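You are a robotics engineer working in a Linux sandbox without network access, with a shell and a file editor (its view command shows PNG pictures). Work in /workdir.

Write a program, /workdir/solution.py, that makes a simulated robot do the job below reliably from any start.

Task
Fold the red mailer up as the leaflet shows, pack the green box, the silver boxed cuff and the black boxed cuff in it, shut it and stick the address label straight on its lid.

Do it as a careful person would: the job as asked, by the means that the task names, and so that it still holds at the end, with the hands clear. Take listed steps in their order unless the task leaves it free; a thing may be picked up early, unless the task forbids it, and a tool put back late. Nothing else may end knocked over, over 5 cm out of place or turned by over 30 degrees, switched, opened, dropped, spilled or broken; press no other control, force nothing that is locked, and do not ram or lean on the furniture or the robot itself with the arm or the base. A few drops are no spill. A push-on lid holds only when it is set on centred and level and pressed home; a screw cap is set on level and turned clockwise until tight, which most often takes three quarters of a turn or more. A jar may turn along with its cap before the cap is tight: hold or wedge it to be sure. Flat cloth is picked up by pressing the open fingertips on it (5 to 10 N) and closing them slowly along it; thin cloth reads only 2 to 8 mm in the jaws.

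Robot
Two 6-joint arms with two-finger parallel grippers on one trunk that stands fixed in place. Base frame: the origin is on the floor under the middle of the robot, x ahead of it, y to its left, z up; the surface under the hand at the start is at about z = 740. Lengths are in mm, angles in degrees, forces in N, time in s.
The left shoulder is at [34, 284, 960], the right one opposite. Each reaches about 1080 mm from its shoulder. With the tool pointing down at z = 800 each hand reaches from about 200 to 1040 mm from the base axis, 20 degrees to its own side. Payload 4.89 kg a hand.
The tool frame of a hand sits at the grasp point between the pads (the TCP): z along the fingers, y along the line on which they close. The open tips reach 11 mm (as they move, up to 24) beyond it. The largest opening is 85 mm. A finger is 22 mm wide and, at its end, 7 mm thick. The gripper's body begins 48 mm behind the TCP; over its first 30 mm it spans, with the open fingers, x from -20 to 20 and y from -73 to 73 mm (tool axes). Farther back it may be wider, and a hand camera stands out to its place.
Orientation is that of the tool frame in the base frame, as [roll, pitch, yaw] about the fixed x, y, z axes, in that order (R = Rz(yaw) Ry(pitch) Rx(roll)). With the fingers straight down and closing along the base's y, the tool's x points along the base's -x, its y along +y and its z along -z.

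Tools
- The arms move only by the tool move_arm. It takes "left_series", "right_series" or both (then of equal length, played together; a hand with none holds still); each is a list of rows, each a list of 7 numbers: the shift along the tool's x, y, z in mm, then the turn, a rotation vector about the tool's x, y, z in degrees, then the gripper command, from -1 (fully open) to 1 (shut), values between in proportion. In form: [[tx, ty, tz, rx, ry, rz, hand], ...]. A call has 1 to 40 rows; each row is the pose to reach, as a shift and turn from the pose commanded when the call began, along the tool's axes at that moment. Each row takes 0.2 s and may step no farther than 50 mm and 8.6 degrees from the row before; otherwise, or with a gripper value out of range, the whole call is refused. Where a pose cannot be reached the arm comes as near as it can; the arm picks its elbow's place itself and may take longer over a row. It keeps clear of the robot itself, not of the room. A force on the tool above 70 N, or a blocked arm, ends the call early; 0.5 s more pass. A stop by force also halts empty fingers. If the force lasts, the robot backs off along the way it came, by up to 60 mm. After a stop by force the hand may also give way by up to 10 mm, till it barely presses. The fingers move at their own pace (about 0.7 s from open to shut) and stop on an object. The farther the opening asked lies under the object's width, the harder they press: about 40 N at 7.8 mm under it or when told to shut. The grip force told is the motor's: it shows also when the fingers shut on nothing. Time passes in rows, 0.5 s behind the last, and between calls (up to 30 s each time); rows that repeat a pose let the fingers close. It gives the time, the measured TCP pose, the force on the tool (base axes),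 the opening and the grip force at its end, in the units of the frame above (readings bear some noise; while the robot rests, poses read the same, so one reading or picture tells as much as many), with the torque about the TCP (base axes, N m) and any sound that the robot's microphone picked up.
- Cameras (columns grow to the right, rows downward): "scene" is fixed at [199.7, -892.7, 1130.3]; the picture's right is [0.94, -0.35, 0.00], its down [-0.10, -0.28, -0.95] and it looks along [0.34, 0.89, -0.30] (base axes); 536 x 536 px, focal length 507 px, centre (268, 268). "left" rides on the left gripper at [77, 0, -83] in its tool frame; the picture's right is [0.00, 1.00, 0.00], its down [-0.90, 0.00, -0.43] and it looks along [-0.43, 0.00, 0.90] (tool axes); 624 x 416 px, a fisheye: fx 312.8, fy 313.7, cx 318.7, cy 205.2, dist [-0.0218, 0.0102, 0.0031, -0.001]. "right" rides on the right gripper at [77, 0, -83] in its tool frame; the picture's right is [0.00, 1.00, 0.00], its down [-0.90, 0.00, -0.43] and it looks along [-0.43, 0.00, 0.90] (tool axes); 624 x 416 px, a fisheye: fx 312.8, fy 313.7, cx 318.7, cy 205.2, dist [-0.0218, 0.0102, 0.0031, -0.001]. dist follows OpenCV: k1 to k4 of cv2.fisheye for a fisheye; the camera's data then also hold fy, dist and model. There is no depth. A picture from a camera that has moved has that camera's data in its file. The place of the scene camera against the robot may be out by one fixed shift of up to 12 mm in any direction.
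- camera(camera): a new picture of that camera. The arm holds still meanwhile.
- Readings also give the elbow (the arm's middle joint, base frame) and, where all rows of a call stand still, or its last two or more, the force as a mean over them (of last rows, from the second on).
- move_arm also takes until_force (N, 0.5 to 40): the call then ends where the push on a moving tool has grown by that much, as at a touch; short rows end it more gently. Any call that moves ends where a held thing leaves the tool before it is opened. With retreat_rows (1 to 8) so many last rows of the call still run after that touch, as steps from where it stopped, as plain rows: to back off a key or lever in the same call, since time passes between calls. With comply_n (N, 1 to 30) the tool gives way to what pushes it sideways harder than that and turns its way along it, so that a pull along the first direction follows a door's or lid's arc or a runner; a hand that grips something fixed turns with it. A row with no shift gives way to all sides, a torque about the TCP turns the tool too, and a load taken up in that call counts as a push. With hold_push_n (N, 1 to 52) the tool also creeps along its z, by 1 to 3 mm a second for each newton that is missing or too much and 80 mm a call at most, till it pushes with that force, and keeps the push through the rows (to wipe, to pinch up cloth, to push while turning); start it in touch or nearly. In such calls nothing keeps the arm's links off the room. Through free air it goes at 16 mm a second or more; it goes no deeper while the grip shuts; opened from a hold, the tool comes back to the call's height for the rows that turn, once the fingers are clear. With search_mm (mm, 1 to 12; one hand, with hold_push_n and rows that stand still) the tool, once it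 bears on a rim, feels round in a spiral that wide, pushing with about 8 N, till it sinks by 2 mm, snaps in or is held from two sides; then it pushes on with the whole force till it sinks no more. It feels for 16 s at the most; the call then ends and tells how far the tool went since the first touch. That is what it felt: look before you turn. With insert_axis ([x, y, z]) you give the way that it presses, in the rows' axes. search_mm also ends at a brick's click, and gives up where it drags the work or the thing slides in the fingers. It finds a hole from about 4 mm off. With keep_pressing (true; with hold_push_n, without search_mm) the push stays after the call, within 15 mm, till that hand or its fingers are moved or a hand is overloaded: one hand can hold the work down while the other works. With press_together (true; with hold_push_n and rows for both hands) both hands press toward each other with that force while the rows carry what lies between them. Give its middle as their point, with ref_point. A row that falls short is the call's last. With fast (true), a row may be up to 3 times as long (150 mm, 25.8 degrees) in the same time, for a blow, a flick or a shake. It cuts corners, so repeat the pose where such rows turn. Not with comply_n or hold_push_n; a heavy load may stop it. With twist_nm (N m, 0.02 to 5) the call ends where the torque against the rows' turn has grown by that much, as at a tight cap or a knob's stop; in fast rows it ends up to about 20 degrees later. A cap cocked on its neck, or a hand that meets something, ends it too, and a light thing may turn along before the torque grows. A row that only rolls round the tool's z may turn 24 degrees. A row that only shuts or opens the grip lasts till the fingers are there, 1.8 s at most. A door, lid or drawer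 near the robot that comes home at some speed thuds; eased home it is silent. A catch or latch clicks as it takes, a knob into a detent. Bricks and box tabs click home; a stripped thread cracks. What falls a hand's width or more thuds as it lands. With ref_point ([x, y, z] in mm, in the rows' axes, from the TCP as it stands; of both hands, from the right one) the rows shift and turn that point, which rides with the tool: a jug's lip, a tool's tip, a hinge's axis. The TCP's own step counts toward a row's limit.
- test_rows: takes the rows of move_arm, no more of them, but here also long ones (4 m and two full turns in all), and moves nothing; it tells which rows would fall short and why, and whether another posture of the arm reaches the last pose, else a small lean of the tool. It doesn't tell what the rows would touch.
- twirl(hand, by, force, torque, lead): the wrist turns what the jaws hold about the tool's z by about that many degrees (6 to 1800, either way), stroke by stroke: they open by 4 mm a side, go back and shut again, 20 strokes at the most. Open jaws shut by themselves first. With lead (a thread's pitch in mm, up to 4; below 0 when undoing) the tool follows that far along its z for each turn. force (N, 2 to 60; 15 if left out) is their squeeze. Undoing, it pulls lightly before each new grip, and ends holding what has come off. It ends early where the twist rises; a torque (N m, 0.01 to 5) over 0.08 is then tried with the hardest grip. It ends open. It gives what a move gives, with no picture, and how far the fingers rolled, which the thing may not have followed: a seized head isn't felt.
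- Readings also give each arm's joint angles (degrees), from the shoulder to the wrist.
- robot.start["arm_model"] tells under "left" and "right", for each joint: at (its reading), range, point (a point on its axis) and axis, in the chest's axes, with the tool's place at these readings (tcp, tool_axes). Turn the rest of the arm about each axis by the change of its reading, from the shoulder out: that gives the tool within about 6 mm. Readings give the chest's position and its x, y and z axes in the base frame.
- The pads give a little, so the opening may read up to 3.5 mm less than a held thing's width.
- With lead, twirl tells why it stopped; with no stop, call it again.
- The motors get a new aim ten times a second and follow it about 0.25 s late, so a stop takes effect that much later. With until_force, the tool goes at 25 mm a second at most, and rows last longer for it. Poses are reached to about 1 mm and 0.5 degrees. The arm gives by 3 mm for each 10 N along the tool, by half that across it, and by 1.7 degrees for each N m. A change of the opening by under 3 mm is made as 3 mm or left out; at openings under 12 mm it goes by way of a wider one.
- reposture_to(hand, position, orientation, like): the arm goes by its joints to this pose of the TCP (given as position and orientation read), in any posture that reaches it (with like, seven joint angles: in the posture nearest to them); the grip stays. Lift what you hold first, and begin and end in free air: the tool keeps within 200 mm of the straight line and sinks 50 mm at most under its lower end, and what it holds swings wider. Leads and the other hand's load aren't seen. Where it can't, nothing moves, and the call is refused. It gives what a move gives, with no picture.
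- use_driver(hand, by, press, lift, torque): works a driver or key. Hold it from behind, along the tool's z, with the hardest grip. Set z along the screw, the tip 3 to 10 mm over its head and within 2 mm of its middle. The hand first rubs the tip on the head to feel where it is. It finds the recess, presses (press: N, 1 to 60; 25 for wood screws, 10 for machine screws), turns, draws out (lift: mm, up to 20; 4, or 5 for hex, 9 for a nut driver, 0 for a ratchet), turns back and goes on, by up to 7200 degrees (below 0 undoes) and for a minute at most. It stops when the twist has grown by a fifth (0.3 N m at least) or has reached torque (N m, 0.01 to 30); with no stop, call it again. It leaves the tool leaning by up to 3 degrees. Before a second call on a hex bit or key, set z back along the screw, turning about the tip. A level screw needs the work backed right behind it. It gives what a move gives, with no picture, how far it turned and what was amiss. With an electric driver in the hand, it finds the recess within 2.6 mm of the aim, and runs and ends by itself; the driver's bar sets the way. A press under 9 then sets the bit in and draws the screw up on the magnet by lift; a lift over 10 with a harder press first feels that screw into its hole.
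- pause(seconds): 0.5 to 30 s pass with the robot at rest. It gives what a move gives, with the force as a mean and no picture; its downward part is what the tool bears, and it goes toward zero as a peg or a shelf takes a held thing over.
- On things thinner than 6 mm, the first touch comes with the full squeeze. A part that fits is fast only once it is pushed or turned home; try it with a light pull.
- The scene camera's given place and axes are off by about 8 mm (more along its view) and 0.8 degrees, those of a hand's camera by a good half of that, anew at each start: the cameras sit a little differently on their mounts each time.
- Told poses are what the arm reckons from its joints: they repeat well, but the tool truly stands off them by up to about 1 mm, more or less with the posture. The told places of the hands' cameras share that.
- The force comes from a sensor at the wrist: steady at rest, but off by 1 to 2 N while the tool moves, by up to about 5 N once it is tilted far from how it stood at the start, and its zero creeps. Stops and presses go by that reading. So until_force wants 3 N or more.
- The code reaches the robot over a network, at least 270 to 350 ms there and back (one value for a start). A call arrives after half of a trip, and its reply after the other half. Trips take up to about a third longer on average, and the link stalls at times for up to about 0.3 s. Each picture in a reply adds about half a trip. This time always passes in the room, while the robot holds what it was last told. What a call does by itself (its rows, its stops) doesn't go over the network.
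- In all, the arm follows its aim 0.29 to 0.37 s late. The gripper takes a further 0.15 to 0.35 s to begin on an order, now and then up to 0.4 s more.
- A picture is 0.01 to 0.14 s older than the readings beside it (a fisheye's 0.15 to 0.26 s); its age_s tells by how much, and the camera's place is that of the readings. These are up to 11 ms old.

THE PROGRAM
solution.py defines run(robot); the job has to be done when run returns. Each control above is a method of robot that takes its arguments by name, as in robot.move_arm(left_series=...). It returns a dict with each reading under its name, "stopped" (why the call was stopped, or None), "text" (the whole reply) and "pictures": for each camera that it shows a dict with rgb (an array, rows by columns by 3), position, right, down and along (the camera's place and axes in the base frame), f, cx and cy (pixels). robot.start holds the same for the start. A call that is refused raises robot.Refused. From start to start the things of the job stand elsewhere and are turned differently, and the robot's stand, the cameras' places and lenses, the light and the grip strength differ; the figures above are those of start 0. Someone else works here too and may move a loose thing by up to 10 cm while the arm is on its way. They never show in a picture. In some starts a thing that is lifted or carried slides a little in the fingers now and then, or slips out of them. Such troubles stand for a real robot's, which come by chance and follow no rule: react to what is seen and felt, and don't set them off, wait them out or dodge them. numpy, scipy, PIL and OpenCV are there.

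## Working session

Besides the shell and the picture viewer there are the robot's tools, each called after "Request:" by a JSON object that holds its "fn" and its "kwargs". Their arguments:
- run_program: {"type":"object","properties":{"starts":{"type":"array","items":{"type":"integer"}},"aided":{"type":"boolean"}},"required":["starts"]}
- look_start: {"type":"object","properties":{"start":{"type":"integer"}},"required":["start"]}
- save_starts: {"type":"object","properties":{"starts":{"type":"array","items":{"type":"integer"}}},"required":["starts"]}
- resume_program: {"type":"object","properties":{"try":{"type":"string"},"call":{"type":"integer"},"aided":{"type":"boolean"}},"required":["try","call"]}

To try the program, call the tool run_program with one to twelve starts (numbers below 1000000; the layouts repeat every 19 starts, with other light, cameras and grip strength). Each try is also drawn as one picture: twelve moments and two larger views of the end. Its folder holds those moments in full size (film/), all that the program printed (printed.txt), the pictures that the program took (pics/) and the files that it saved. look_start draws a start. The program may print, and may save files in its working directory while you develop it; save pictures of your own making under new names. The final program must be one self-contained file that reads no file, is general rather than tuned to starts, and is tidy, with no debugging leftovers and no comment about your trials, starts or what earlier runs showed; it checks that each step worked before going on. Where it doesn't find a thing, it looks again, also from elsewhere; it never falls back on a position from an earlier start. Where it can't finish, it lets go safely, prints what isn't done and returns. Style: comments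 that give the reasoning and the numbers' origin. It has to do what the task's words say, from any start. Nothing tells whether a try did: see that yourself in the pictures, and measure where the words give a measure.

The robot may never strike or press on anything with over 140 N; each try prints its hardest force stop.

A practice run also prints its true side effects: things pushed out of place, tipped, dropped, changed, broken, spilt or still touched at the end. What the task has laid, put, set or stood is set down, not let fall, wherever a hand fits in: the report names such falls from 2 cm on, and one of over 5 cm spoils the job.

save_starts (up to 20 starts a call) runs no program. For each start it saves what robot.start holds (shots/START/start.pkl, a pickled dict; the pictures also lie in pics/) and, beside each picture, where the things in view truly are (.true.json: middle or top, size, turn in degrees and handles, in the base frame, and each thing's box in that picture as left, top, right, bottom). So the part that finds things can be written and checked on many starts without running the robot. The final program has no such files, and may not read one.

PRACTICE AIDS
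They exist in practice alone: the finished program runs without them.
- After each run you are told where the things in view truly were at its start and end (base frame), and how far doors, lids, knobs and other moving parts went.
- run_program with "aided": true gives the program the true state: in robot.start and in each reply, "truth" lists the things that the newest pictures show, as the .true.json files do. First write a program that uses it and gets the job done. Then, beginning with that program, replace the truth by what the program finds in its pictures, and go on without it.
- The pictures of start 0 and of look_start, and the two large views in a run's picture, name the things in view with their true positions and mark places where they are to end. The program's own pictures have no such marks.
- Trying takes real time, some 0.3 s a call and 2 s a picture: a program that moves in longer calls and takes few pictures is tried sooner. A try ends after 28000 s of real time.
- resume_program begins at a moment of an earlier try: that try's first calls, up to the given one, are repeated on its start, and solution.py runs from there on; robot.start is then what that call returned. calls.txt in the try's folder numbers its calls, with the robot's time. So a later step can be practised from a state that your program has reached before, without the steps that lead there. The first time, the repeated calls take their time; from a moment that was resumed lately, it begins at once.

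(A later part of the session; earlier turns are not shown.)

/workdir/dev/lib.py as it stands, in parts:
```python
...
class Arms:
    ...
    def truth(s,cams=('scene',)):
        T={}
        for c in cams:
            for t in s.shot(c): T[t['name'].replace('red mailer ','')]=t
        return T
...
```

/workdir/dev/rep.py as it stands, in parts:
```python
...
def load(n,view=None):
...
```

Request:
{"fn": "run_program", "kwargs": {"starts": [1,2,9,12,16], "aided": true}}

```text
start 1: the program ran to its end; ended at 358 s after 214 calls; force stops 0; side effects: po mailer is still touched; po mailer right side is still touched; po mailer right inner is still touched; picture: runs/062_start1/film.png
truly, at the start (base frame, mm): red mailer middle [424.0, 39.0, 741.0], turned -77.0 degrees; green box middle [359.0, 463.0, 751.0], turned -70.0 degrees; red mailer inside top [428.0, 40.0, 743.0], turned -77.0 degrees; boxed cuff middle [636.0, -336.0, 774.0], turned 158.0 degrees; boxed cuff middle [782.0, -178.0, 774.0], turned 49.0 degrees; address label middle [703.0, 359.0, 815.0], turned -117.0 degrees; red mailer right back ear middle [558.0, -73.0, 741.0], turned to 0.0 degrees (shut 90.0, open 0.0); red mailer right lid wing middle [659.0, -41.0, 741.0], turned to 0.0 degrees (shut 90.0, open 0.0); red mailer right inner wall middle [478.0, -192.0, 741.0], turned to 0.0 degrees (shut 90.0, open 0.0); red mailer left lid wing middle [599.0, 216.0, 741.0], turned to 0.0 degrees (shut 90.0, open 0.0); red mailer left back ear middle [494.0, 200.0, 741.0], turned to 0.0 degrees (shut 90.0, open 0.0); red mailer right wall top middle [469.0, -151.0, 741.0], turned to 0.0 degrees (shut 90.0, open 0.0); label feeder middle [732.0, 344.0, 777.0],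 turned -117.0 degrees; red mailer right outer wall middle [459.0, -110.0, 741.0], turned to -0.0 degrees (shut 90.0, open 0.0); red mailer left inner wall middle [370.0, 271.0, 741.0], turned to 0.0 degrees (shut 90.0, open 0.0); red mailer left wall top middle [380.0, 230.0, 741.0], turned to 0.0 degrees (shut 90.0, open 0.0)
truly, at the end (base frame, mm): red mailer middle [510.0, -160.0, 741.0], turned -95.0 degrees; green box middle [359.0, 463.0, 751.0], turned -70.0 degrees; red mailer inside top [514.0, -160.0, 743.0], turned -95.0 degrees; boxed cuff middle [691.0, -631.0, 774.0], turned -180.0 degrees; boxed cuff middle [540.0, -630.0, 774.0], turned 0.0 degrees; address label middle [703.0, 359.0, 815.0], turned -117.0 degrees; red mailer right inner wall middle [503.0, -254.0, 782.0], turned to 63.5 degrees (shut 90.0, open 0.0); red mailer right outer wall middle [501.0, -273.0, 781.0], turned to 90.0 degrees (shut 90.0, open 0.0); red mailer right wall top middle [501.0, -269.0, 820.0], turned to 98.4 degrees (shut 90.0, open 0.0); red mailer left front ear middle [484.0, -46.0, 779.0], turned to 87.9 degrees (shut 90.0, open 0.0); red mailer left back ear middle [558.0, -52.0, 782.0], turned to 87.2 degrees (shut 90.0, open 0.0); red mailer front wall middle [444.0, -155.0, 781.0], turned to 90.9 degrees (shut 90.0, open 0.0); red mailer back wall middle [579.0, -165.0, 781.0], turned to 86.0 degrees (shut 90.0, open 0.0); red mailer left outer wall middle [522.0, -7.0, 742.0], turned to 0.0 degrees (shut 90.0, open 0.0); red mailer left wall top middle [526.0, 35.0, 742.0], turned to -0.0 degrees (shut 90.0, open 0.0); red mailer lid middle [604.0, -167.0, 881.0], turned to -15.7 degrees (shut 90.0, open 0.0)
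truly, parts that move: red mailer right back ear turns from 90 (shut) to 0 (open) degrees: 0 at the start, -78.8 to 160.4 on the way, 89.7 at the end; red mailer right lid wing turns from 90 (shut) to 0 (open) degrees: 0 at the start, -28.6 to 79 on the way, -28.6 at the end; red mailer right inner wall turns from 90 (shut) to 0 (open) degrees: 0 at the start, 0 to 63.5 on the way, 63.5 at the end; red mailer left lid wing turns from 90 (shut) to 0 (open) degrees: 0 at the start, 0 to 0 on the way, 0 at the end; red mailer left back ear turns from 90 (shut) to 0 (open) degrees: 0 at the start, -41.6 to 165.1 on the way, 87.2 at the end; red mailer right wall top turns from 90 (shut) to 0 (open) degrees: 0 at the start, 0 to 98.4 on the way, 98.4 at the end; red mailer right outer wall turns from 90 (shut) to 0 (open) degrees: -0 at the start, -0.1 to 90.3 on the way, 90 at the end; red mailer left inner wall turns from 90 (shut) to 0 (open) degrees: 0 at the start, 0 to 0 on the way, 0 at the end
Back wall 133.7 | ([508.0, -161.0, 741.0], -94.0, 0) bw=83 l=-29 rbe=-42 rlw=-1 | F [-0.1 -0.2  0.1] [-1.5  1.   0.6]
Front wall 201.8 | ([510.0, -161.0, 741.0], -95.0, 0) bw=83 fw=91 lbe=-41 lfe=-41 l=-29 rbe=-41 rfe=-41 | F [-0.5 -0.7 -1.6] [-3.2 -1.2 34.2]
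Ears 293.3 | ([511.0, -161.0, 741.0], -95.0, 0) bw=72 fw=81 lbe=87 lfe=88 rbe=85 rfe=88 | F [-4.1  1.5 29.8] [-1.1  0.9  0. ]
True 305.5 | ([510.0, -160.0, 741.0], -95.0, 0) bw=87 fw=92 lbe=87 lfe=88 l=-16 rlw=-29 | F [-7.2  4.1 30.6] [-1.6  1.3  0.5]
RuntimeError('stopped in row 11 (right hand): the held thing left the tool; the commanded pose is now the measured one') ['all:303', 'roll:210', 'run:100']
Fail 356.6 | ([510.0, -160.0, 741.0], -95.0, 0) bw=86 fw=91 lbe=87 lfe=88 l=-16 rbe=90 rfe=90 riw=64 row=90 rwt=98 | F [-6.4  4.3 30.3] [ 2.1  0.2 -0.5]

start 2: the program ran to its end; ended at 356 s after 210 calls; force stops 0; side effects: po mailer is still touched; po mailer right inner is still touched; picture: runs/062_start2/film.png
truly, at the start (base frame, mm): red mailer middle [436.0, -102.0, 741.0], turned -70.0 degrees; green box middle [417.0, 234.0, 751.0], turned 124.0 degrees; red mailer inside top [440.0, -100.0, 743.0], turned -70.0 degrees; boxed cuff middle [640.0, -328.0, 774.0], turned 163.0 degrees; boxed cuff middle [443.0, -432.0, 774.0], turned 160.0 degrees; address label middle [572.0, 269.0, 815.0], turned -91.0 degrees; label feeder middle [605.0, 269.0, 777.0], turned -91.0 degrees; red mailer left lid wing middle [589.0, 95.0, 741.0], turned to 0.0 degrees (shut 90.0, open 0.0); red mailer left back ear middle [486.0, 66.0, 741.0], turned to 0.0 degrees (shut 90.0, open 0.0); red mailer right inner wall middle [518.0, -325.0, 741.0], turned to 0.0 degrees (shut 90.0, open 0.0); red mailer left wall top middle [369.0, 82.0, 741.0], turned to 0.0 degrees (shut 90.0, open 0.0); red mailer left inner wall middle [354.0, 122.0, 741.0], turned to 0.0 degrees (shut 90.0, open 0.0); red mailer left outer wall middle [384.0, 42.0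, 741.0], turned to -0.0 degrees (shut 90.0, open 0.0); red mailer right wall top middle [504.0, -286.0, 741.0], turned to 0.0 degrees (shut 90.0, open 0.0); red mailer right back ear middle [583.0, -197.0, 741.0], turned to 0.0 degrees (shut 90.0, open 0.0); red mailer lid middle [634.0, -29.0, 741.0], turned to -0.0 degrees (shut 90.0, open 0.0)
truly, at the end (base frame, mm): red mailer middle [521.0, -155.0, 741.0], turned -88.0 degrees; green box middle [417.0, 234.0, 751.0], turned 124.0 degrees; red mailer inside top [525.0, -154.0, 743.0], turned -88.0 degrees; boxed cuff middle [541.0, -631.0, 774.0], turned 180.0 degrees; boxed cuff middle [691.0, -631.0, 774.0], turned 180.0 degrees; address label middle [572.0, 269.0, 815.0], turned -91.0 degrees; red mailer right inner wall middle [525.0, -249.0, 782.0], turned to 63.0 degrees (shut 90.0, open 0.0); red mailer right outer wall middle [526.0, -268.0, 781.0], turned to 89.9 degrees (shut 90.0, open 0.0); red mailer right wall top middle [526.0, -264.0, 820.0], turned to 98.7 degrees (shut 90.0, open 0.0); red mailer right back ear middle [564.0, -263.0, 781.0], turned to 89.6 degrees (shut 90.0, open 0.0); red mailer right front ear middle [490.0, -266.0, 780.0], turned to 89.6 degrees (shut 90.0, open 0.0); red mailer left front ear middle [480.0, -45.0, 780.0], turned to 87.3 degrees (shut 90.0, open 0.0); red mailer left back ear middle [555.0, -42.0, 781.0], turned to 88.6 degrees (shut 90.0, open 0.0); red mailer front wall middle [455.0, -157.0, 781.0], turned to 90.0 degrees (shut 90.0, open 0.0); red mailer back wall middle [590.0, -152.0, 781.0], turned to 87.5 degrees (shut 90.0, open 0.0); red mailer left outer wall middle [515.0, -2.0, 742.0], turned to 0.3 degrees (shut 90.0, open 0.0)
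truly, parts that move: red mailer left lid wing turns from 90 (shut) to 0 (open) degrees: 0 at the start, 0 to 0 on the way, 0 at the end; red mailer left back ear turns from 90 (shut) to 0 (open) degrees: 0 at the start, -41.2 to 166.8 on the way, 88.6 at the end; red mailer right inner wall turns from 90 (shut) to 0 (open) degrees: 0 at the start, 0 to 63 on the way, 63 at the end; red mailer left wall top turns from 90 (shut) to 0 (open) degrees: 0 at the start, 0 to 0 on the way, -0 at the end; red mailer left inner wall turns from 90 (shut) to 0 (open) degrees: 0 at the start, 0 to 0 on the way, -0 at the end; red mailer left outer wall turns from 90 (shut) to 0 (open) degrees: -0 at the start, -0 to 0.4 on the way, 0.3 at the end; red mailer right wall top turns from 90 (shut) to 0 (open) degrees: 0 at the start, 0 to 98.8 on the way, 98.7 at the end; red mailer right back ear turns from 90 (shut) to 0 (open) degrees: 0 at the start, -78.8 to 161.1 on the way, 89.6 at the end
Back wall 133.2 | ([507.0, -159.0, 741.0], -95.0, 0) bw=83 fw=1 l=-27 rbe=-41 | F [ 0.2 -0.2  0. ] [ 0.5 -0.5 -1. ]
Front wall 200.8 | ([509.0, -159.0, 741.0], -96.0, 0) bw=83 fw=91 lbe=-41 lfe=-40 l=-27 rbe=-41 rfe=-41 | F [1.6 0.4 3.6] [-3.3 -1.8 34.8]
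Ears 291.0 | ([509.0, -159.0, 741.0], -96.0, 0) bw=71 fw=82 lbe=89 lfe=88 rbe=85 rfe=87 | F [-5.3  3.2 29.3] [-0.2 -0.1 -1.6]
True 303.5 | ([522.0, -154.0, 741.0], -88.0, 0) bw=90 fw=92 lbe=89 lfe=87 l=-7 rlw=-5 | F [-1.5 10.  29.5] [ 0.7 -0.9 -1.5]
RuntimeError('stopped in row 11 (right hand): the held thing left the tool; the commanded pose is now the measured one') ['all:303', 'roll:210', 'run:100']
Fail 354.1 | ([521.0, -155.0, 741.0], -88.0, 0) bw=88 fw=90 lbe=89 lfe=87 rbe=90 rfe=90 riw=63 row=90 rwt=99 | F [-5.6  3.5 30. ] [1.6 1.7 0.3]

start 9: the program ran to its end; ended at 349 s after 212 calls; force stops 0; side effects: po mailer is still touched; po mailer right side is still touched; po mailer right inner is still touched; picture: runs/062_start9/film.png
truly, at the start (base frame, mm): red mailer middle [384.0, -27.0, 741.0], turned -95.0 degrees; green box middle [304.0, 323.0, 751.0], turned -159.0 degrees; red mailer inside top [388.0, -28.0, 743.0], turned -95.0 degrees; boxed cuff middle [571.0, -386.0, 774.0], turned 15.0 degrees; boxed cuff middle [318.0, -380.0, 774.0], turned -151.0 degrees; address label middle [547.0, 261.0, 815.0], turned -72.0 degrees; label feeder middle [579.0, 270.0, 777.0], turned -72.0 degrees; red mailer left back ear middle [501.0, 103.0, 741.0], turned to 0.0 degrees (shut 90.0, open 0.0); red mailer left lid wing middle [606.0, 85.0, 741.0], turned to 0.0 degrees (shut 90.0, open 0.0); red mailer left inner wall middle [405.0, 210.0, 741.0], turned to 0.0 degrees (shut 90.0, open 0.0); red mailer left wall top middle [402.0, 168.0, 741.0], turned to 0.0 degrees (shut 90.0, open 0.0); red mailer left outer wall middle [398.0, 125.0, 741.0], turned to -0.0 degrees (shut 90.0, open 0.0); red mailer lid middle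 [593.0, -47.0, 741.0], turned to -0.0 degrees (shut 90.0, open 0.0); red mailer back wall middle [490.0, -37.0, 741.0], turned to -0.0 degrees (shut 90.0, open 0.0); red mailer right lid wing middle [582.0, -178.0, 741.0], turned to 0.0 degrees (shut 90.0, open 0.0); red mailer tuck flap middle [694.0, -56.0, 741.0], turned to -0.0 degrees (shut 90.0, open 0.0)
truly, at the end (base frame, mm): red mailer middle [497.0, -156.0, 741.0], turned -81.0 degrees; green box middle [304.0, 323.0, 751.0], turned -159.0 degrees; red mailer inside top [501.0, -155.0, 743.0], turned -81.0 degrees; boxed cuff middle [690.0, -630.0, 774.0], turned 0.0 degrees; boxed cuff middle [539.0, -631.0, 774.0], turned -180.0 degrees; address label middle [547.0, 261.0, 815.0], turned -72.0 degrees; red mailer right wall top middle [515.0, -267.0, 824.0], turned to 20.7 degrees (shut 90.0, open 0.0); red mailer right inner wall middle [510.0, -236.0, 803.0], turned to 107.4 degrees (shut 90.0, open 0.0); red mailer right outer wall middle [515.0, -268.0, 781.0], turned to 89.5 degrees (shut 90.0, open 0.0); red mailer right front ear middle [479.0, -270.0, 779.0], turned to 89.9 degrees (shut 90.0, open 0.0); red mailer right back ear middle [561.0, -257.0, 786.0], turned to 89.4 degrees (shut 90.0, open 0.0); red mailer left front ear middle [444.0, -51.0, 779.0], turned to 86.9 degrees (shut 90.0, open 0.0); red mailer left back ear middle [527.0, -38.0, 786.0], turned to 86.7 degrees (shut 90.0, open 0.0); red mailer front wall middle [432.0, -166.0, 781.0], turned to 90.5 degrees (shut 90.0, open 0.0); red mailer left outer wall middle [473.0, -5.0, 742.0], turned to 0.0 degrees (shut 90.0, open 0.0); red mailer back wall middle [573.0, -144.0, 780.0], turned to 74.6 degrees (shut 90.0, open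 0.0)
truly, parts that move: red mailer left back ear turns from 90 (shut) to 0 (open) degrees: 0 at the start, -40.9 to 163.5 on the way, 86.7 at the end; red mailer left lid wing turns from 90 (shut) to 0 (open) degrees: 0 at the start, 0 to 0 on the way, 0 at the end; red mailer left inner wall turns from 90 (shut) to 0 (open) degrees: 0 at the start, 0 to 0.1 on the way, 0 at the end; red mailer left wall top turns from 90 (shut) to 0 (open) degrees: 0 at the start, 0 to 0.1 on the way, 0 at the end; red mailer left outer wall turns from 90 (shut) to 0 (open) degrees: -0 at the start, -0.4 to 0.5 on the way, 0 at the end; red mailer lid turns from 90 (shut) to 0 (open) degrees: -0 at the start, -58.7 to -0 on the way, -29.5 at the end; red mailer back wall turns from 90 (shut) to 0 (open) degrees: -0 at the start, -0 to 162.2 on the way, 74.6 at the end; red mailer right lid wing turns from 90 (shut) to 0 (open) degrees: 0 at the start, -11.9 to 77.9 on the way, 9.6 at the end
Back wall 128.9 | ([478.0, -160.0, 743.0], -92.0, 1) bw=74 l=-24 rbe=-22 rlw=2 | F [ 0.2 -0.1 -0.3] [-1.  -1.  -1.6]
Front wall 194.4 | ([480.0, -159.0, 741.0], -93.0, 0) bw=81 fw=91 lbe=-32 lfe=-40 l=-26 rbe=-26 rfe=-41 rlw=2 | F [-1.5 -0.4  0.9] [-4.2 -0.7 35.1]
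Ears 284.2 | ([483.0, -160.0, 741.0], -92.0, 0) bw=72 fw=80 lbe=87 lfe=87 rbe=85 rfe=90 rlw=2 | F [-3.8  3.5 29.2] [-1.1 -1.2 -1.8]
True 297.2 | ([498.0, -155.0, 741.0], -81.0, 0) bw=74 fw=91 lbe=87 lfe=87 l=-30 rbe=85 rfe=90 | F [ 2.7  7.3 31.2] [-0.4 -1.1 -2.3]
RuntimeError('stopped in row 11 (right hand): the held thing left the tool; the commanded pose is now the measured one') ['all:303', 'roll:210', 'run:100']
Fail 347.2 | ([497.0, -156.0, 741.0], -81.0, 0) bw=74 fw=90 lbe=87 lfe=87 rbe=89 rfe=90 riw=107 row=90 rwt=21 | F [-5.4  3.7 29.6] [-2.5  1.4  7.7]

start 12: the program ran to its end; ended at 597 s after 405 calls; force stops 0; side effects: none; picture: runs/062_start12/film.png
truly, at the start (base frame, mm): red mailer middle [475.0, 83.0, 741.0], turned -69.0 degrees; green box middle [483.0, 493.0, 751.0], turned -173.0 degrees; red mailer inside top [478.0, 84.0, 743.0], turned -69.0 degrees; boxed cuff middle [719.0, -143.0, 774.0], turned -84.0 degrees; boxed cuff middle [551.0, -240.0, 774.0], turned 25.0 degrees; address label middle [689.0, 390.0, 815.0], turned -84.0 degrees; label feeder middle [721.0, 394.0, 777.0], turned -84.0 degrees; red mailer left lid wing middle [622.0, 283.0, 741.0], turned to 0.0 degrees (shut 90.0, open 0.0); red mailer left back ear middle [521.0, 251.0, 741.0], turned to 0.0 degrees (shut 90.0, open 0.0); red mailer right outer wall middle [531.0, -60.0, 741.0], turned to -0.0 degrees (shut 90.0, open 0.0); red mailer right wall top middle [546.0, -100.0, 741.0], turned to 0.0 degrees (shut 90.0, open 0.0); red mailer right inner wall middle [562.0, -139.0, 741.0], turned to 0.0 degrees (shut 90.0, open 0.0); red mailer right back ear middle [624.0, -9.0, 741.0], turned to 0.0 degrees (shut 90.0, open 0.0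); red mailer right front ear middle [429.0, -86.0, 741.0], turned to -0.0 degrees (shut 90.0, open 0.0); red mailer lid middle [671.0, 160.0, 741.0], turned to -0.0 degrees (shut 90.0, open 0.0); red mailer tuck flap middle [764.0, 197.0, 741.0], turned to -0.0 degrees (shut 90.0, open 0.0)
truly, at the end (base frame, mm): red mailer middle [469.0, 94.0, 741.0], turned -67.0 degrees; green box middle [481.0, 98.0, 754.0], turned -157.0 degrees; red mailer inside top [473.0, 95.0, 743.0], turned -67.0 degrees; boxed cuff middle [581.0, -84.0, 769.0], turned 1.0 degrees; boxed cuff middle [454.0, 207.0, 772.0], turned 13.0 degrees; address label middle [689.0, 390.0, 815.0], turned -84.0 degrees; red mailer right inner wall middle [527.0, -45.0, 859.0], turned to 5.2 degrees (shut 90.0, open 0.0); red mailer right wall top middle [525.0, -40.0, 817.0], turned to 12.2 degrees (shut 90.0, open 0.0); red mailer left front ear middle [320.0, 182.0, 751.0], turned to 19.2 degrees (shut 90.0, open 0.0); red mailer left outer wall middle [411.0, 235.0, 741.0], turned to 0.0 degrees (shut 90.0, open 0.0); red mailer front wall middle [372.0, 53.0, 742.0], turned to 0.0 degrees (shut 90.0, open 0.0); red mailer left wall top middle [394.0, 275.0, 742.0], turned to 2.8 degrees (shut 90.0, open 0.0); red mailer right outer wall middle [519.0, -25.0, 778.0], turned to 66.5 degrees (shut 90.0, open 0.0); red mailer left back ear middle [512.0, 264.0, 741.0], turned to 0.0 degrees (shut 90.0, open 0.0); red mailer back wall middle [567.0, 135.0, 741.0], turned to -0.0 degrees (shut 90.0, open 0.0); red mailer left inner wall middle [378.0, 313.0, 748.0], turned to 6.8 degrees (shut 90.0, open 0.0)
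truly, parts that move: red mailer left lid wing turns from 90 (shut) to 0 (open) degrees: 0 at the start, 0 to 0 on the way, 0 at the end; red mailer left back ear turns from 90 (shut) to 0 (open) degrees: 0 at the start, 0 to 0 on the way, 0 at the end; red mailer right outer wall turns from 90 (shut) to 0 (open) degrees: -0 at the start, -0 to 148.6 on the way, 66.5 at the end; red mailer right wall top turns from 90 (shut) to 0 (open) degrees: 0 at the start, 0 to 29.8 on the way, 12.2 at the end; red mailer right inner wall turns from 90 (shut) to 0 (open) degrees: 0 at the start, 0 to 19.9 on the way, 5.2 at the end; red mailer right back ear turns from 90 (shut) to 0 (open) degrees: 0 at the start, 0 to 0.1 on the way, 0.1 at the end; red mailer right front ear turns from 90 (shut) to 0 (open) degrees: -0 at the start, -0 to -0 on the way, 0 at the end; red mailer lid turns from 90 (shut) to 0 (open) degrees: -0 at the start, -0 to 0.9 on the way, 0.1 at the end
rub again -0.007532110526790193
rub again 0.12919483760425024
rub again 0.4592581027218107
Back wall 199.9 | ([469.0, 88.0, 742.0], -67.0, 0)  | F [ 0.1  0.4 -0.4] [-0.1  0.9 -1.7]
Front wall 254.5 | ([469.0, 88.0, 741.0], -67.0, 0) lfe=19 | F [-0.8 -0.9 -3.6] [-6.7 -4.4 36.1]
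Ears 340.3 | ([470.0, 88.0, 741.0], -67.0, 0) lfe=19 | F [-5.5  2.2 30.2] [ 0.   0.2 -1.1]
True 352.6 | ([470.0, 88.0, 741.0], -67.0, 0) lfe=19 | F [-5.   2.4 29.4] [ 0.2  0.2 -2.4]
False
Side 426.5 | ([470.0, 88.0, 741.0], -67.0, 0) lfe=19 riw=6 row=108 rwt=6 | F [-2.7 -0.1 28.7] [ 0.2 -0.3 -0.2]
False
Side 491.1 | ([471.0, 92.0, 741.0], -67.0, 0) lfe=19 liw=7 lwt=3 riw=7 row=146 rwt=23 | F [ 0.8  0.  -2. ] [-2.6 -6.1 28.3]
Packed 593.5 | ([469.0, 94.0, 741.0], -67.0, 0) lfe=19 liw=7 lwt=3 riw=5 row=66 rwt=12 | F [ 1.1  0.7 -0.2] [ 0.3 -0.5 -0.2]
KeyError('lid') ['all:304', 'close:267']
Fail 593.5 | ([469.0, 94.0, 741.0], -67.0, 0) lfe=19 liw=7 lwt=3 riw=5 row=66 rwt=12 | F [ 1.1  0.7 -0.2] [ 0.3 -0.5 -0.2]

start 16: the program ran to its end; ended at 389 s after 237 calls; force stops 0; side effects: po mailer is still touched; po mailer right inner is still touched; picture: runs/062_start16/film.png
truly, at the start (base frame, mm): red mailer middle [520.0, 25.0, 741.0], turned -84.0 degrees; green box middle [539.0, 394.0, 751.0], turned -62.0 degrees; red mailer inside top [524.0, 25.0, 743.0], turned -84.0 degrees; boxed cuff middle [827.0, -272.0, 774.0], turned 99.0 degrees; boxed cuff middle [610.0, -350.0, 774.0], turned -69.0 degrees; address label middle [749.0, 339.0, 815.0], turned -126.0 degrees; red mailer right inner wall middle [546.0, -212.0, 741.0], turned to 0.0 degrees (shut 90.0, open 0.0); red mailer right wall top middle [541.0, -170.0, 741.0], turned to 0.0 degrees (shut 90.0, open 0.0); red mailer right outer wall middle [536.0, -127.0, 741.0], turned to -0.0 degrees (shut 90.0, open 0.0); red mailer right back ear middle [639.0, -103.0, 741.0], turned to 0.0 degrees (shut 90.0, open 0.0); label feeder middle [776.0, 319.0, 777.0], turned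 -126.0 degrees; red mailer right front ear middle [431.0, -126.0, 741.0], turned to -0.0 degrees (shut 90.0, open 0.0); red mailer right lid wing middle [743.0, -83.0, 741.0], turned to 0.0 degrees (shut 90.0, open 0.0); red mailer left lid wing middle [714.0, 179.0, 741.0], turned to 0.0 degrees (shut 90.0, open 0.0); red mailer back wall middle [625.0, 36.0, 741.0], turned to -0.0 degrees (shut 90.0, open 0.0); red mailer left back ear middle [608.0, 176.0, 741.0], turned to 0.0 degrees (shut 90.0, open 0.0)
truly, at the end (base frame, mm): red mailer middle [565.0, -158.0, 741.0], turned -77.0 degrees; green box middle [539.0, 394.0, 751.0], turned -62.0 degrees; red mailer inside top [569.0, -157.0, 743.0], turned -77.0 degrees; boxed cuff middle [540.0, -629.0, 774.0], turned -180.0 degrees; boxed cuff middle [691.0, -630.0, 774.0], turned 0.0 degrees; red mailer right inner wall middle [587.0, -256.0, 786.0], turned to 117.8 degrees (shut 90.0, open 0.0); red mailer right outer wall middle [590.0, -269.0, 781.0], turned to 90.0 degrees (shut 90.0, open 0.0); red mailer right wall top middle [589.0, -266.0, 823.0], turned to 51.1 degrees (shut 90.0, open 0.0); red mailer right front ear middle [554.0, -273.0, 779.0], turned to 89.6 degrees (shut 90.0, open 0.0); red mailer right back ear middle [630.0, -256.0, 784.0], turned to 89.6 degrees (shut 90.0, open 0.0); red mailer left front ear middle [506.0, -57.0, 779.0], turned to 87.6 degrees (shut 90.0, open 0.0); red mailer left back ear middle [582.0, -40.0, 784.0], turned to 86.9 degrees (shut 90.0, open 0.0); red mailer front wall middle [501.0, -172.0, 781.0], turned to 90.7 degrees (shut 90.0, open 0.0); red mailer back wall middle [636.0, -142.0, 781.0], turned to 82.1 degrees (shut 90.0, open 0.0); red mailer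 left outer wall middle [532.0, -9.0, 742.0], turned to 0.0 degrees (shut 90.0, open 0.0); red mailer right lid wing middle [703.0, -262.0, 875.0], turned to 8.5 degrees (shut 90.0, open 0.0)
truly, parts that move: red mailer right inner wall turns from 90 (shut) to 0 (open) degrees: 0 at the start, 0 to 117.8 on the way, 117.8 at the end; red mailer right wall top turns from 90 (shut) to 0 (open) degrees: 0 at the start, 0 to 52.8 on the way, 51.1 at the end; red mailer right outer wall turns from 90 (shut) to 0 (open) degrees: -0 at the start, -0 to 90.3 on the way, 90 at the end; red mailer right back ear turns from 90 (shut) to 0 (open) degrees: 0 at the start, -78.8 to 160.4 on the way, 89.6 at the end; red mailer right front ear turns from 90 (shut) to 0 (open) degrees: -0 at the start, -78.8 to 166.3 on the way, 89.6 at the end; red mailer right lid wing turns from 90 (shut) to 0 (open) degrees: 0 at the start, -13.7 to 78.3 on the way, 8.5 at the end; red mailer left lid wing turns from 90 (shut) to 0 (open) degrees: 0 at the start, 0 to 0 on the way, 0 at the end; red mailer back wall turns from 90 (shut) to 0 (open) degrees: -0 at the start, -0 to 162.4 on the way, 82.1 at the end
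Back wall 137.2 | ([545.0, -163.0, 742.0], -90.0, 0) bw=83 l=-32 rbe=-41 rlw=3 | F [-0.1 -0.5  0.5] [ 1.9  1.7 -1.7]
rub again 0.0
Front wall 231.1 | ([547.0, -163.0, 741.0], -91.0, 0) bw=83 fw=91 lbe=-41 lfe=-41 l=-32 rbe=-41 rfe=-41 rlw=3 | F [ 0.4  0.7 -1.9] [-3.3 -1.7 35.2]
Ears 322.5 | ([547.0, -163.0, 741.0], -91.0, 0) bw=72 fw=82 lbe=87 lfe=88 rbe=85 rfe=88 rlw=3 | F [-5.5  4.1 30.2] [ 1.2  1.5 -1.2]
True 334.5 | ([567.0, -157.0, 741.0], -78.0, 0) bw=81 fw=91 lbe=87 lfe=88 l=-28 rbe=85 rfe=88 | F [ 3.6 10.7 29.5] [ 1.8  1.8 -1.8]
RuntimeError('stopped in row 1 (right hand): the held thing left the tool; the commanded pose is now the measured one') ['all:303', 'roll:211', 'latch:216', 'run:100']
Fail 387.2 | ([565.0, -158.0, 741.0], -77.0, 0) bw=82 fw=91 lbe=87 lfe=88 rbe=90 rfe=90 riw=118 rlw=8 row=90 rwt=51 | F [-6.3  4.7 30.8] [0.3 2.  0.2]
```

```bash
cd /workdir; awk '/^parked/{p=1} p' runs/062_start12/log.txt | head -64 | cut -c1-150; echo; awk '/^parked/{p=1} p' runs/062_start1/log.txt | head -26 | cut -c1-150
```

```text
parked 73.0 | ([475.0, 83.0, 741.0], -69.0, 0)  | F [ 0.7  0.7 -0.5] [ 0.3 -0.2 -0.3]
  t=76.5 left n=20 err=[-137.9   -7.8    4.8] F=[ 0.3  0.3 -0.2] gap=81.2/0   
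  t=76.5 right n=20 err=[-166.5 -611.5  -23.3] F=[ 0.5 -0.8 -0.4] gap=70.4/0   
   resync [-137.9   -7.8    4.8]
   resync [-166.5 -611.5  -23.3]
  t=78.2 left n=23 err=[-195.3   71.3  189.8] F=[ 0.2  0.2 -0.5] gap=0.0/17   
   resync [-195.3   71.3  189.8]
  t=79.3 left n=20 err=[-194.8   69.8  210.1] F=[ 0.4  0.4 -0.4] gap=0.0/17 {'until_force': 5}  
   resync [-194.8   69.8  210.1]
  t=81.5 left n=6 err=[ -0.9  -2.6 -35.7] F=[0.2 0.1 0.8] gap=0.0/18 {'hold_push_n': 20, 'keep_pressing': True, 'insert_axis': [0.0, 0.173648177666930
   resync [ -0.9  -2.6 -35.7]
  t=86.5 right n=20 err=[ 0.2 -0.5 -1.7] F=[ 0.3 -0.3 -0.2] gap=78.4/0   
  t=88.2 right n=1 err=[ 0.6 -0.3  4.7] F=[0.1 0.4 1. ] gap=78.4/0 {'until_force': 3} stopped in row 1 (right hand): the force on the tool changed by 
  t=89.5 right n=2 err=[ 0.2 -0.5 -0.2] F=[-0.3 -0.3  0.4] gap=78.4/0   
  t=90.7 right n=1 err=[ 0.2 -0.1 -0.2] F=[ 0.1  0.2 -0.1] gap=78.4/0   
  t=91.8 right n=1 err=[-0.4 -0.6 -0.1] F=[ 0.1 -0.2  0.1] gap=78.4/0   
  t=93.0 right n=1 err=[-0.4  0.1  0. ] F=[ 0.2 -0.1  0.3] gap=78.4/0   
  t=94.1 right n=1 err=[-0.4  0.4  0.2] F=[ 0.  -0.5  0.5] gap=78.4/0   
  t=95.2 right n=1 err=[-0.1 -0.6  0.1] F=[ 0.2 -0.6  0.2] gap=78.4/1   
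  t=96.4 right n=1 err=[ 0.  -0.4 -0.2] F=[ 0.  -0.7  0.1] gap=78.4/1   
  t=97.6 right n=1 err=[-0.4 -0.8 -0.2] F=[ 0.3 -0.5  0.1] gap=78.4/0   
  t=98.8 right n=1 err=[-0.7 -0.3  0.1] F=[-0.3 -0.6  0.1] gap=78.4/0   
  t=99.9 right n=1 err=[-0.5  0.2  0. ] F=[ 0.4 -0.2  0.2] gap=78.4/0   
  t=101.0 right n=1 err=[-0.2 -0.7  0. ] F=[-0.2 -1.  -0.2] gap=78.4/1   
  t=102.2 right n=1 err=[ 0.1 -0.6 -0.5] F=[ 1.  -1.   0.9] gap=78.8/1   
  t=103.3 right n=1 err=[-0.  -0.2 -0.5] F=[ 0.  -0.7  1.2] gap=78.8/0   
  t=104.5 right n=1 err=[-0.2  0.3 -0.4] F=[ 0.8 -0.5 -0.2] gap=78.4/0   
  t=105.7 right n=1 err=[-0.6 -0.2 -0.2] F=[ 1.  -0.7  0.2] gap=78.4/1   
  t=106.8 right n=1 err=[-0.5  0.2 -0.3] F=[ 0.5 -0.9  0.1] gap=78.4/0   
   rub z0 -0.6 d 12 [ 225.5 -155.5   -0.9] [ 0.5 -0.9  0.1]
  t=108.3 right n=3 err=[ 0.7 -0.8 -0.2] F=[ 0.8 -0.1 -0.6] gap=78.4/0   
rubbed 108.3 | ([469.0, 88.0, 741.0], -67.0, 0)  | F [ 0.5  0.2 -0.2] [ 0.8 -0.1 -0.6]
  t=110.5 right n=4 err=[-0.6 -0.1 -0. ] F=[ 0.3  0.2 -0.2] gap=78.4/0   
  t=112.1 right n=1 err=[-0.4 -0.2  5.1] F=[-0.2  0.5  1.1] gap=78.4/0 {'until_force': 3} stopped in row 1 (right hand): the force on the tool changed
  t=113.5 right n=2 err=[0.8 0.  0. ] F=[ 0.6 -0.2 -0.5] gap=78.4/0   
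  t=114.7 right n=1 err=[ 0.2 -0.5 -0.2] F=[ 0.5 -0.4  0.1] gap=78.4/0   
  t=115.8 right n=1 err=[ 0.4 -0.1 -0.1] F=[ 0.3 -0.6 -0.1] gap=78.4/0   
  t=116.9 right n=1 err=[ 0.1  0.2 -0.2] F=[ 0.1 -0.7 -0.5] gap=78.4/0   
  t=118.1 right n=1 err=[-0.2 -0.  -0.2] F=[ 0.6 -0.5 -0.2] gap=78.4/0   
  t=119.3 right n=1 err=[ 0.6 -0.1 -0.3] F=[-0.1 -0.7 -0.1] gap=78.4/0   
  t=120.5 right n=1 err=[ 0.2 -0.3 -0.1] F=[ 0.3 -0.1 -0.3] gap=78.4/0   
  t=121.7 right n=1 err=[-0.  -0.2 -0.2] F=[ 0.1  0.  -0.4] gap=78.4/0   
  t=122.9 right n=1 err=[ 0.1  0.4 -0.3] F=[ 0.4 -0.5 -0.3] gap=78.4/0   
  t=124.0 right n=1 err=[ 0.5 -0.4 -0.3] F=[ 0.2 -0.5 -0.6] gap=78.4/0   
  t=125.1 right n=1 err=[ 0.6 -0.1 -0.2] F=[ 0.2 -0.5 -0.1] gap=78.4/0   
  t=126.3 right n=1 err=[ 0.3  0.2 -0.2] F=[ 0.2 -0.2 -0.3] gap=78.4/0   
  t=127.5 right n=1 err=[-0.1 -0.2 -0.1] F=[ 0.5 -0.2 -0.2] gap=78.4/0   
  t=128.6 right n=1 err=[ 0.   0.4 -0.3] F=[ 1.  -0.2 -0.6] gap=78.4/0   
  t=129.7 right n=1 err=[-0.1  0.7 -0.3] F=[ 0.4  0.  -0.5] gap=78.4/0   
  t=130.9 right n=1 err=[ 0.4 -0.3 -0.4] F=[ 0.3 -0.2 -0.7] gap=78.4/0   
   rub z0 -0.6 d 12 [ 226.5 -156.4   -0.9] [ 0.3 -0.2 -0.7]
  t=132.4 right n=3 err=[ 0.8 -0.   0.2] F=[ 0.4  0.1 -0.1] gap=78.4/0   
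rubbed 132.4 | ([469.0, 88.0, 741.0], -67.0, 0)  | F [ 0.3  0.4 -0.2] [ 0.4  0.1 -0.1]
  t=134.8 right n=4 err=[ 0.3 -0.3 -0. ] F=[-0.1  0.   0.1] gap=78.4/0   
  t=136.5 right n=1 err=[0.4 0.2 5.1] F=[-0.3 -0.2  0.9] gap=78.4/0 {'until_force': 3} stopped in row 1 (right hand): the force on the tool changed by
  t=137.8 right n=2 err=[0.1 0.1 0.4] F=[ 0.5 -0.4 -0.4] gap=78.4/0   
  t=139.0 right n=1 err=[-0.6 -0.4  0.5] F=[ 0.5 -0.3  0.2] gap=78.4/0   
  t=140.1 right n=1 err=[ 0.5 -0.4  0.3] F=[-0.1 -0.2 -0.6] gap=78.4/0   
  t=141.2 right n=1 err=[-0.2 -1.   0.4] F=[ 0.3 -0.3 -0.3] gap=78.4/0   
  t=142.4 right n=1 err=[-0.2 -0.3  0.3] F=[ 0.2 -0.3 -0.1] gap=78.4/0   
  t=143.5 right n=1 err=[-0.3 -0.1 -0.4] F=[ 0.6 -0.2  0.5] gap=78.4/0   
  t=144.7 right n=1 err=[-0.1  0.2 -0.3] F=[ 0.1 -0.6  0. ] gap=78.4/0   
  t=145.8 right n=1 err=[-0.4 -0.2 -0.2] F=[0.1 0.2 0.1] gap=78.4/0   
  t=147.1 right n=1 err=[ 0.1 -0.1 -0.2] F=[-0.2 -0.3  0.2] gap=78.4/0   

parked 71.6 | ([424.0, 39.0, 741.0], -77.0, 0)  | F [-0.2 -0.1  0.1] [ 0.4  0.3 -0.2]
  t=77.7 left n=15 err=[-0.2  0.5  0.3] F=[ 0.1 -0.1  0. ] gap=0.0/33   
  t=77.7 right n=15 err=[ 1.4  0.5 -1.7] F=[-0.2  0.  -0.1] gap=79.2/0   
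   resync [ 1.4  0.5 -1.7]
  t=80.1 left n=7 err=[1.2 1.1 0.6] F=[-0.5 -0.3 -0.5] gap=0.0/33   
  t=81.8 left n=1 err=[1.4 0.9 9.8] F=[-0.5 -0.1  1.8] gap=0.0/34 {'until_force': 5} stopped in row 1 (left hand): the force on the tool changed by as
  t=84.0 left n=6 err=[ 0.   0.1 -0.7] F=[-5.4  1.  20.8] gap=0.0/32 {'hold_push_n': 20, 'keep_pressing': True, 'insert_axis': [0.0, 0.173648177666930
  t=86.3 right n=6 err=[ 0.1 -0.1  0.4] F=[-0.2  0.  -0.4] gap=79.2/0   
  t=87.9 right n=1 err=[-0.3 -0.5  5.5] F=[0.2 0.2 0.4] gap=79.2/0 {'until_force': 3} stopped in row 1 (right hand): the force on the tool changed by 
  t=89.3 right n=2 err=[-0.   0.1 -0.2] F=[-0.1  0.1  0. ] gap=79.2/0   
  t=90.5 right n=1 err=[-0.1  0.3  0.1] F=[-0.5  0.2 -0.2] gap=79.2/0   
  t=91.6 right n=1 err=[ 0.4 -0.5 -0.4] F=[-0.6 -2.5  0.5] gap=79.5/1   
  t=92.8 right n=1 err=[ 0.6 -1.3 -0.2] F=[ 0.8 -3.2 -0.2] gap=79.5/1   
  t=93.9 right n=1 err=[ 0.8 -2.1 -0.5] F=[ 1.  -5.8  0.4] gap=80.1/3   
   rub z0 0.3 d 1 [ 226.5 -169.4    0.7] [ 1.  -5.8  0.4]
  t=95.5 right n=3 err=[ 1.  -1.8  1.6] F=[-0.2 -6.   3.1] gap=80.4/5   
rubbed 95.5 | ([424.0, 39.0, 742.0], -77.0, 0) rlw=44 | F [-4.7  1.2 20.1] [-0.2 -6.   3.1]
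  t=98.3 right n=7 err=[0.  0.3 0. ] F=[-1.2  1.2  0.5] gap=79.2/0   
  t=99.5 left n=1 err=[-1.1  1.3 -2.9] F=[-0.4 -0.6 -0.7] gap=0.0/33   
   resync [-1.1  1.3 -2.9]
  t=102.4 left n=10 err=[-0.3 -0.4 -0.9] F=[-0.5 -0.5 -0.7] gap=0.0/33   
  t=104.1 left n=1 err=[ 0.1 -0.7 13.5] F=[ 0.1 -0.8  0.2] gap=0.0/33 {'until_force': 5} stopped in row 1 (left hand): the force on the tool changed b
  t=106.2 left n=6 err=[-0.3  0.  -0.7] F=[-3.2  3.3 27.9] gap=0.0/31 {'hold_push_n': 30, 'keep_pressing': True, 'insert_axis': [0.3797523353987576, -
  t=109.2 right n=10 err=[ 1.1 -0.4  1.5] F=[-0.1 -2.8  4.2] gap=15.9/1   
  t=111.2 right n=2 err=[-1.3  2.2  2.8] F=[-4.5  3.5  9.5] gap=3.3/36   
  t=116.1 right n=20 err=[ 2.6 -2.1  0. ] F=[ 7.1 -1.6 -1.4] gap=3.3/36   
```

```bash
cd /workdir; awk '/^start/{p=1} p' runs/062_start12/log.txt | head -50 | cut -c1-130 | tail -34; ls runs/062_start12; grep -n "76.5 s" runs/062_start12/calls.txt
```

```text
survey 16.6 | ([475.0, 83.0, 741.0], -69.0, 0)  | F [ 0.   0.7 -0.2] [ 0.3 -0.4  0.1]
  t=19.5 left n=23 err=[  0.3 -70.1 -50.9] F=[-0.4  0.3  0.6] gap=85.2/0   
  t=19.5 right n=23 err=[ 57.5 231.  -49. ] F=[0.4 0.3 0. ] gap=85.2/0   
   resync [  0.3 -70.1 -50.9]
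   resync [ 57.5 231.  -49. ]
  t=23.3 right n=5 err=[ 0.3 -0.8 -0.6] F=[0.5 0.1 0.1] gap=85.2/0   
  t=29.4 right n=23 err=[ 0.6 -0.2 -0.7] F=[0.1 0.1 0.3] gap=82.4/0   
  t=32.7 right n=2 err=[ 0.8 -0.3 -0.8] F=[ 0.3 -0.2 -0.4] gap=82.4/0 {'until_force': 4}  
  t=35.2 right n=2 err=[ 0.8 -0.3 -0.5] F=[-0.4 -0.1 -0.5] gap=58.0/18   
   grip 58.0 18.0
  t=36.7 right n=3 err=[ 0.1 -0.3 -0.9] F=[ 0.9 -0.3 -1.7] gap=58.0/18   
  t=40.3 right n=11 err=[ 1.7 -0.3 -0.8] F=[ 0.4  0.3 -1.5] gap=58.0/17   
  t=41.9 right n=3 err=[ 1.9  0.2 -0.4] F=[ 0.1 -0.2 -1.2] gap=58.0/18   
  t=43.4 right n=1 err=[1.8 0.1 7.2] F=[ 0.5  0.2 -0.8] gap=58.0/18 {'until_force': 4} stopped in row 1 (right hand): the force on
   put [ 691.8 -629.9  798.8]
  t=45.2 right n=2 err=[0.  0.1 0. ] F=[0.1 0.1 0. ] gap=70.4/0   
  t=46.9 right n=4 err=[ 0.1  0.  -0.1] F=[ 0.3 -0.5 -0.5] gap=70.4/0   
  t=50.5 right n=13 err=[-1.4  0.7 -0.4] F=[ 0.2 -0.2 -0.1] gap=70.4/0   
  t=55.0 right n=15 err=[-0.9  0.2 -0.8] F=[ 0.1 -0.4  0.4] gap=79.6/0   
  t=58.2 right n=2 err=[-2.  -0.1 -0.8] F=[ 0.2 -0.1  0.1] gap=79.6/0 {'until_force': 4}  
   resync [-2.  -0.1 -0.8]
  t=60.7 right n=2 err=[-0.1  0.   0.3] F=[ 0.4 -0.2 -0.1] gap=58.0/18   
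   grip 58.0 17.9
  t=62.3 right n=3 err=[ 0.   0.2 -0.1] F=[ 0.8 -0.4 -2.1] gap=58.0/18   
  t=66.4 right n=13 err=[-2.3  0.2  0. ] F=[-0.1  0.  -1.6] gap=58.0/18   
   resync [-2.3  0.2  0. ]
  t=68.0 right n=3 err=[ 0.8  0.6 -0.3] F=[ 0.3 -0.2 -1.2] gap=58.0/18   
  t=69.5 right n=1 err=[0.8 0.4 7.5] F=[0.6 0.7 0.8] gap=58.0/18 {'until_force': 4} stopped in row 1 (right hand): the force on th
   put [ 540.8 -629.6  799.1]
  t=71.3 right n=2 err=[0. 0. 0.] F=[ 0.3  0.  -0.4] gap=70.4/0   
  t=73.0 right n=4 err=[-0.1 -0.1  0.4] F=[ 0.3 -0.2 -0.3] gap=70.4/0   
parked 73.0 | ([475.0, 83.0, 741.0], -69.0, 0)  | F [ 0.7  0.7 -0.5] [ 0.3 -0.2 -0.3]
  t=76.5 left n=20 err=[-137.9   -7.8    4.8] F=[ 0.3  0.3 -0.2] gap=81.2/0   
  t=76.5 right n=20 err=[-166.5 -611.5  -23.3] F=[ 0.5 -0.8 -0.4] gap=70.4/0   
calls.txt
film
film.png
log.txt
pics
printed.txt
solution.py
truth.jsonl
53:53 76.5 s move_arm
```

View /workdir/runs/062_start12/film.png

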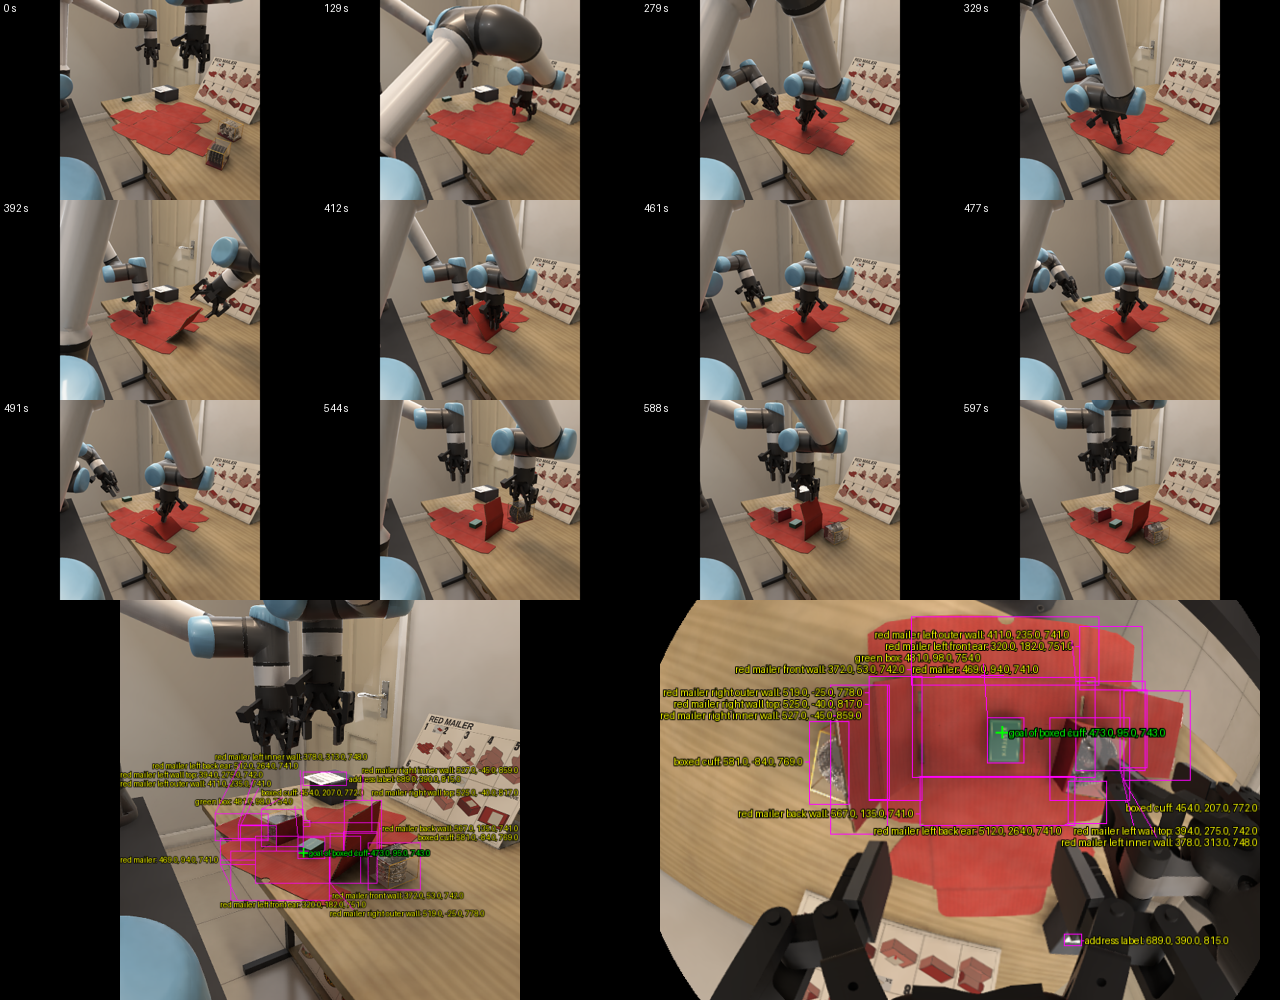

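```bash
cd /workdir; head -17 runs/062_start12/log.txt | cut -c1-130; python - <<'EOF'
import json,pickle
last=None
for l in open('runs/062_start12/truth.jsonl'):
    r=json.loads(l)
    if r['time_s']<110 and r['cam']=='scene': print(r['tag'],r['time_s'],r['left_position'],r['left_orientation'],r['left_joint angles'],r['right_joint angles'])
s=pickle.load(open('shots/12/start.pkl','rb')); print(s['arm_model']['left']['range'],s['arm_model']['right']['range'])
EOF
```

```text
start 0.0 | ([475.0, 83.0, 741.0], -69.0, 0)  | F [0. 0. 0.] [0. 0. 0.]
  t=3.4 left n=5 err=[-0.5  0.1 -0.3] F=[ 0.   0.4 -0.5] gap=85.2/0   
  t=3.4 right n=5 err=[-0.2 -0.   0.1] F=[-0.1  0.2  0.1] gap=85.2/0   
survey 3.4 | ([475.0, 83.0, 741.0], -69.0, 0)  | F [ 0.   0.4 -0.5] [-0.1  0.2  0.1]
  t=8.4 left n=12 err=[-0.5 -0.  -0.1] F=[ 0.3  0.  -0.2] gap=85.2/0   
  t=8.4 right n=12 err=[-0.3 -0.7 -0.2] F=[-0.2  0.  -0.2] gap=85.2/0   
survey 8.4 | ([475.0, 83.0, 741.0], -69.0, 0)  | F [ 0.3  0.  -0.2] [-0.2  0.  -0.2]
  t=13.4 left n=23 err=[ 22.2 -58.4   0.2] F=[ 0.3 -0.9 -0.5] gap=85.2/0   
  t=13.4 right n=23 err=[ 24.6 -65.7  -0.2] F=[ 0.6 -0.6  0.2] gap=85.2/0   
   resync [ 22.2 -58.4   0.2]
   resync [ 24.6 -65.7  -0.2]
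survey 13.4 | ([475.0, 83.0, 741.0], -69.0, 0)  | F [ 0.3 -0.9 -0.5] [ 0.6 -0.6  0.2]
  t=16.6 left n=23 err=[-2.2 14.5 18.9] F=[ 0.   0.7 -0.2] gap=85.2/0   
  t=16.6 right n=23 err=[ 10.7 -15.2  18.8] F=[ 0.3 -0.4  0.1] gap=85.2/0   
   resync [-2.2 14.5 18.9]
   resync [ 10.7 -15.2  18.8]
survey 16.6 | ([475.0, 83.0, 741.0], -69.0, 0)  | F [ 0.   0.7 -0.2] [ 0.3 -0.4  0.1]Traceback (most recent call last):
  File "<stdin>", line 5, in <module>
KeyError: 'time_s'
```

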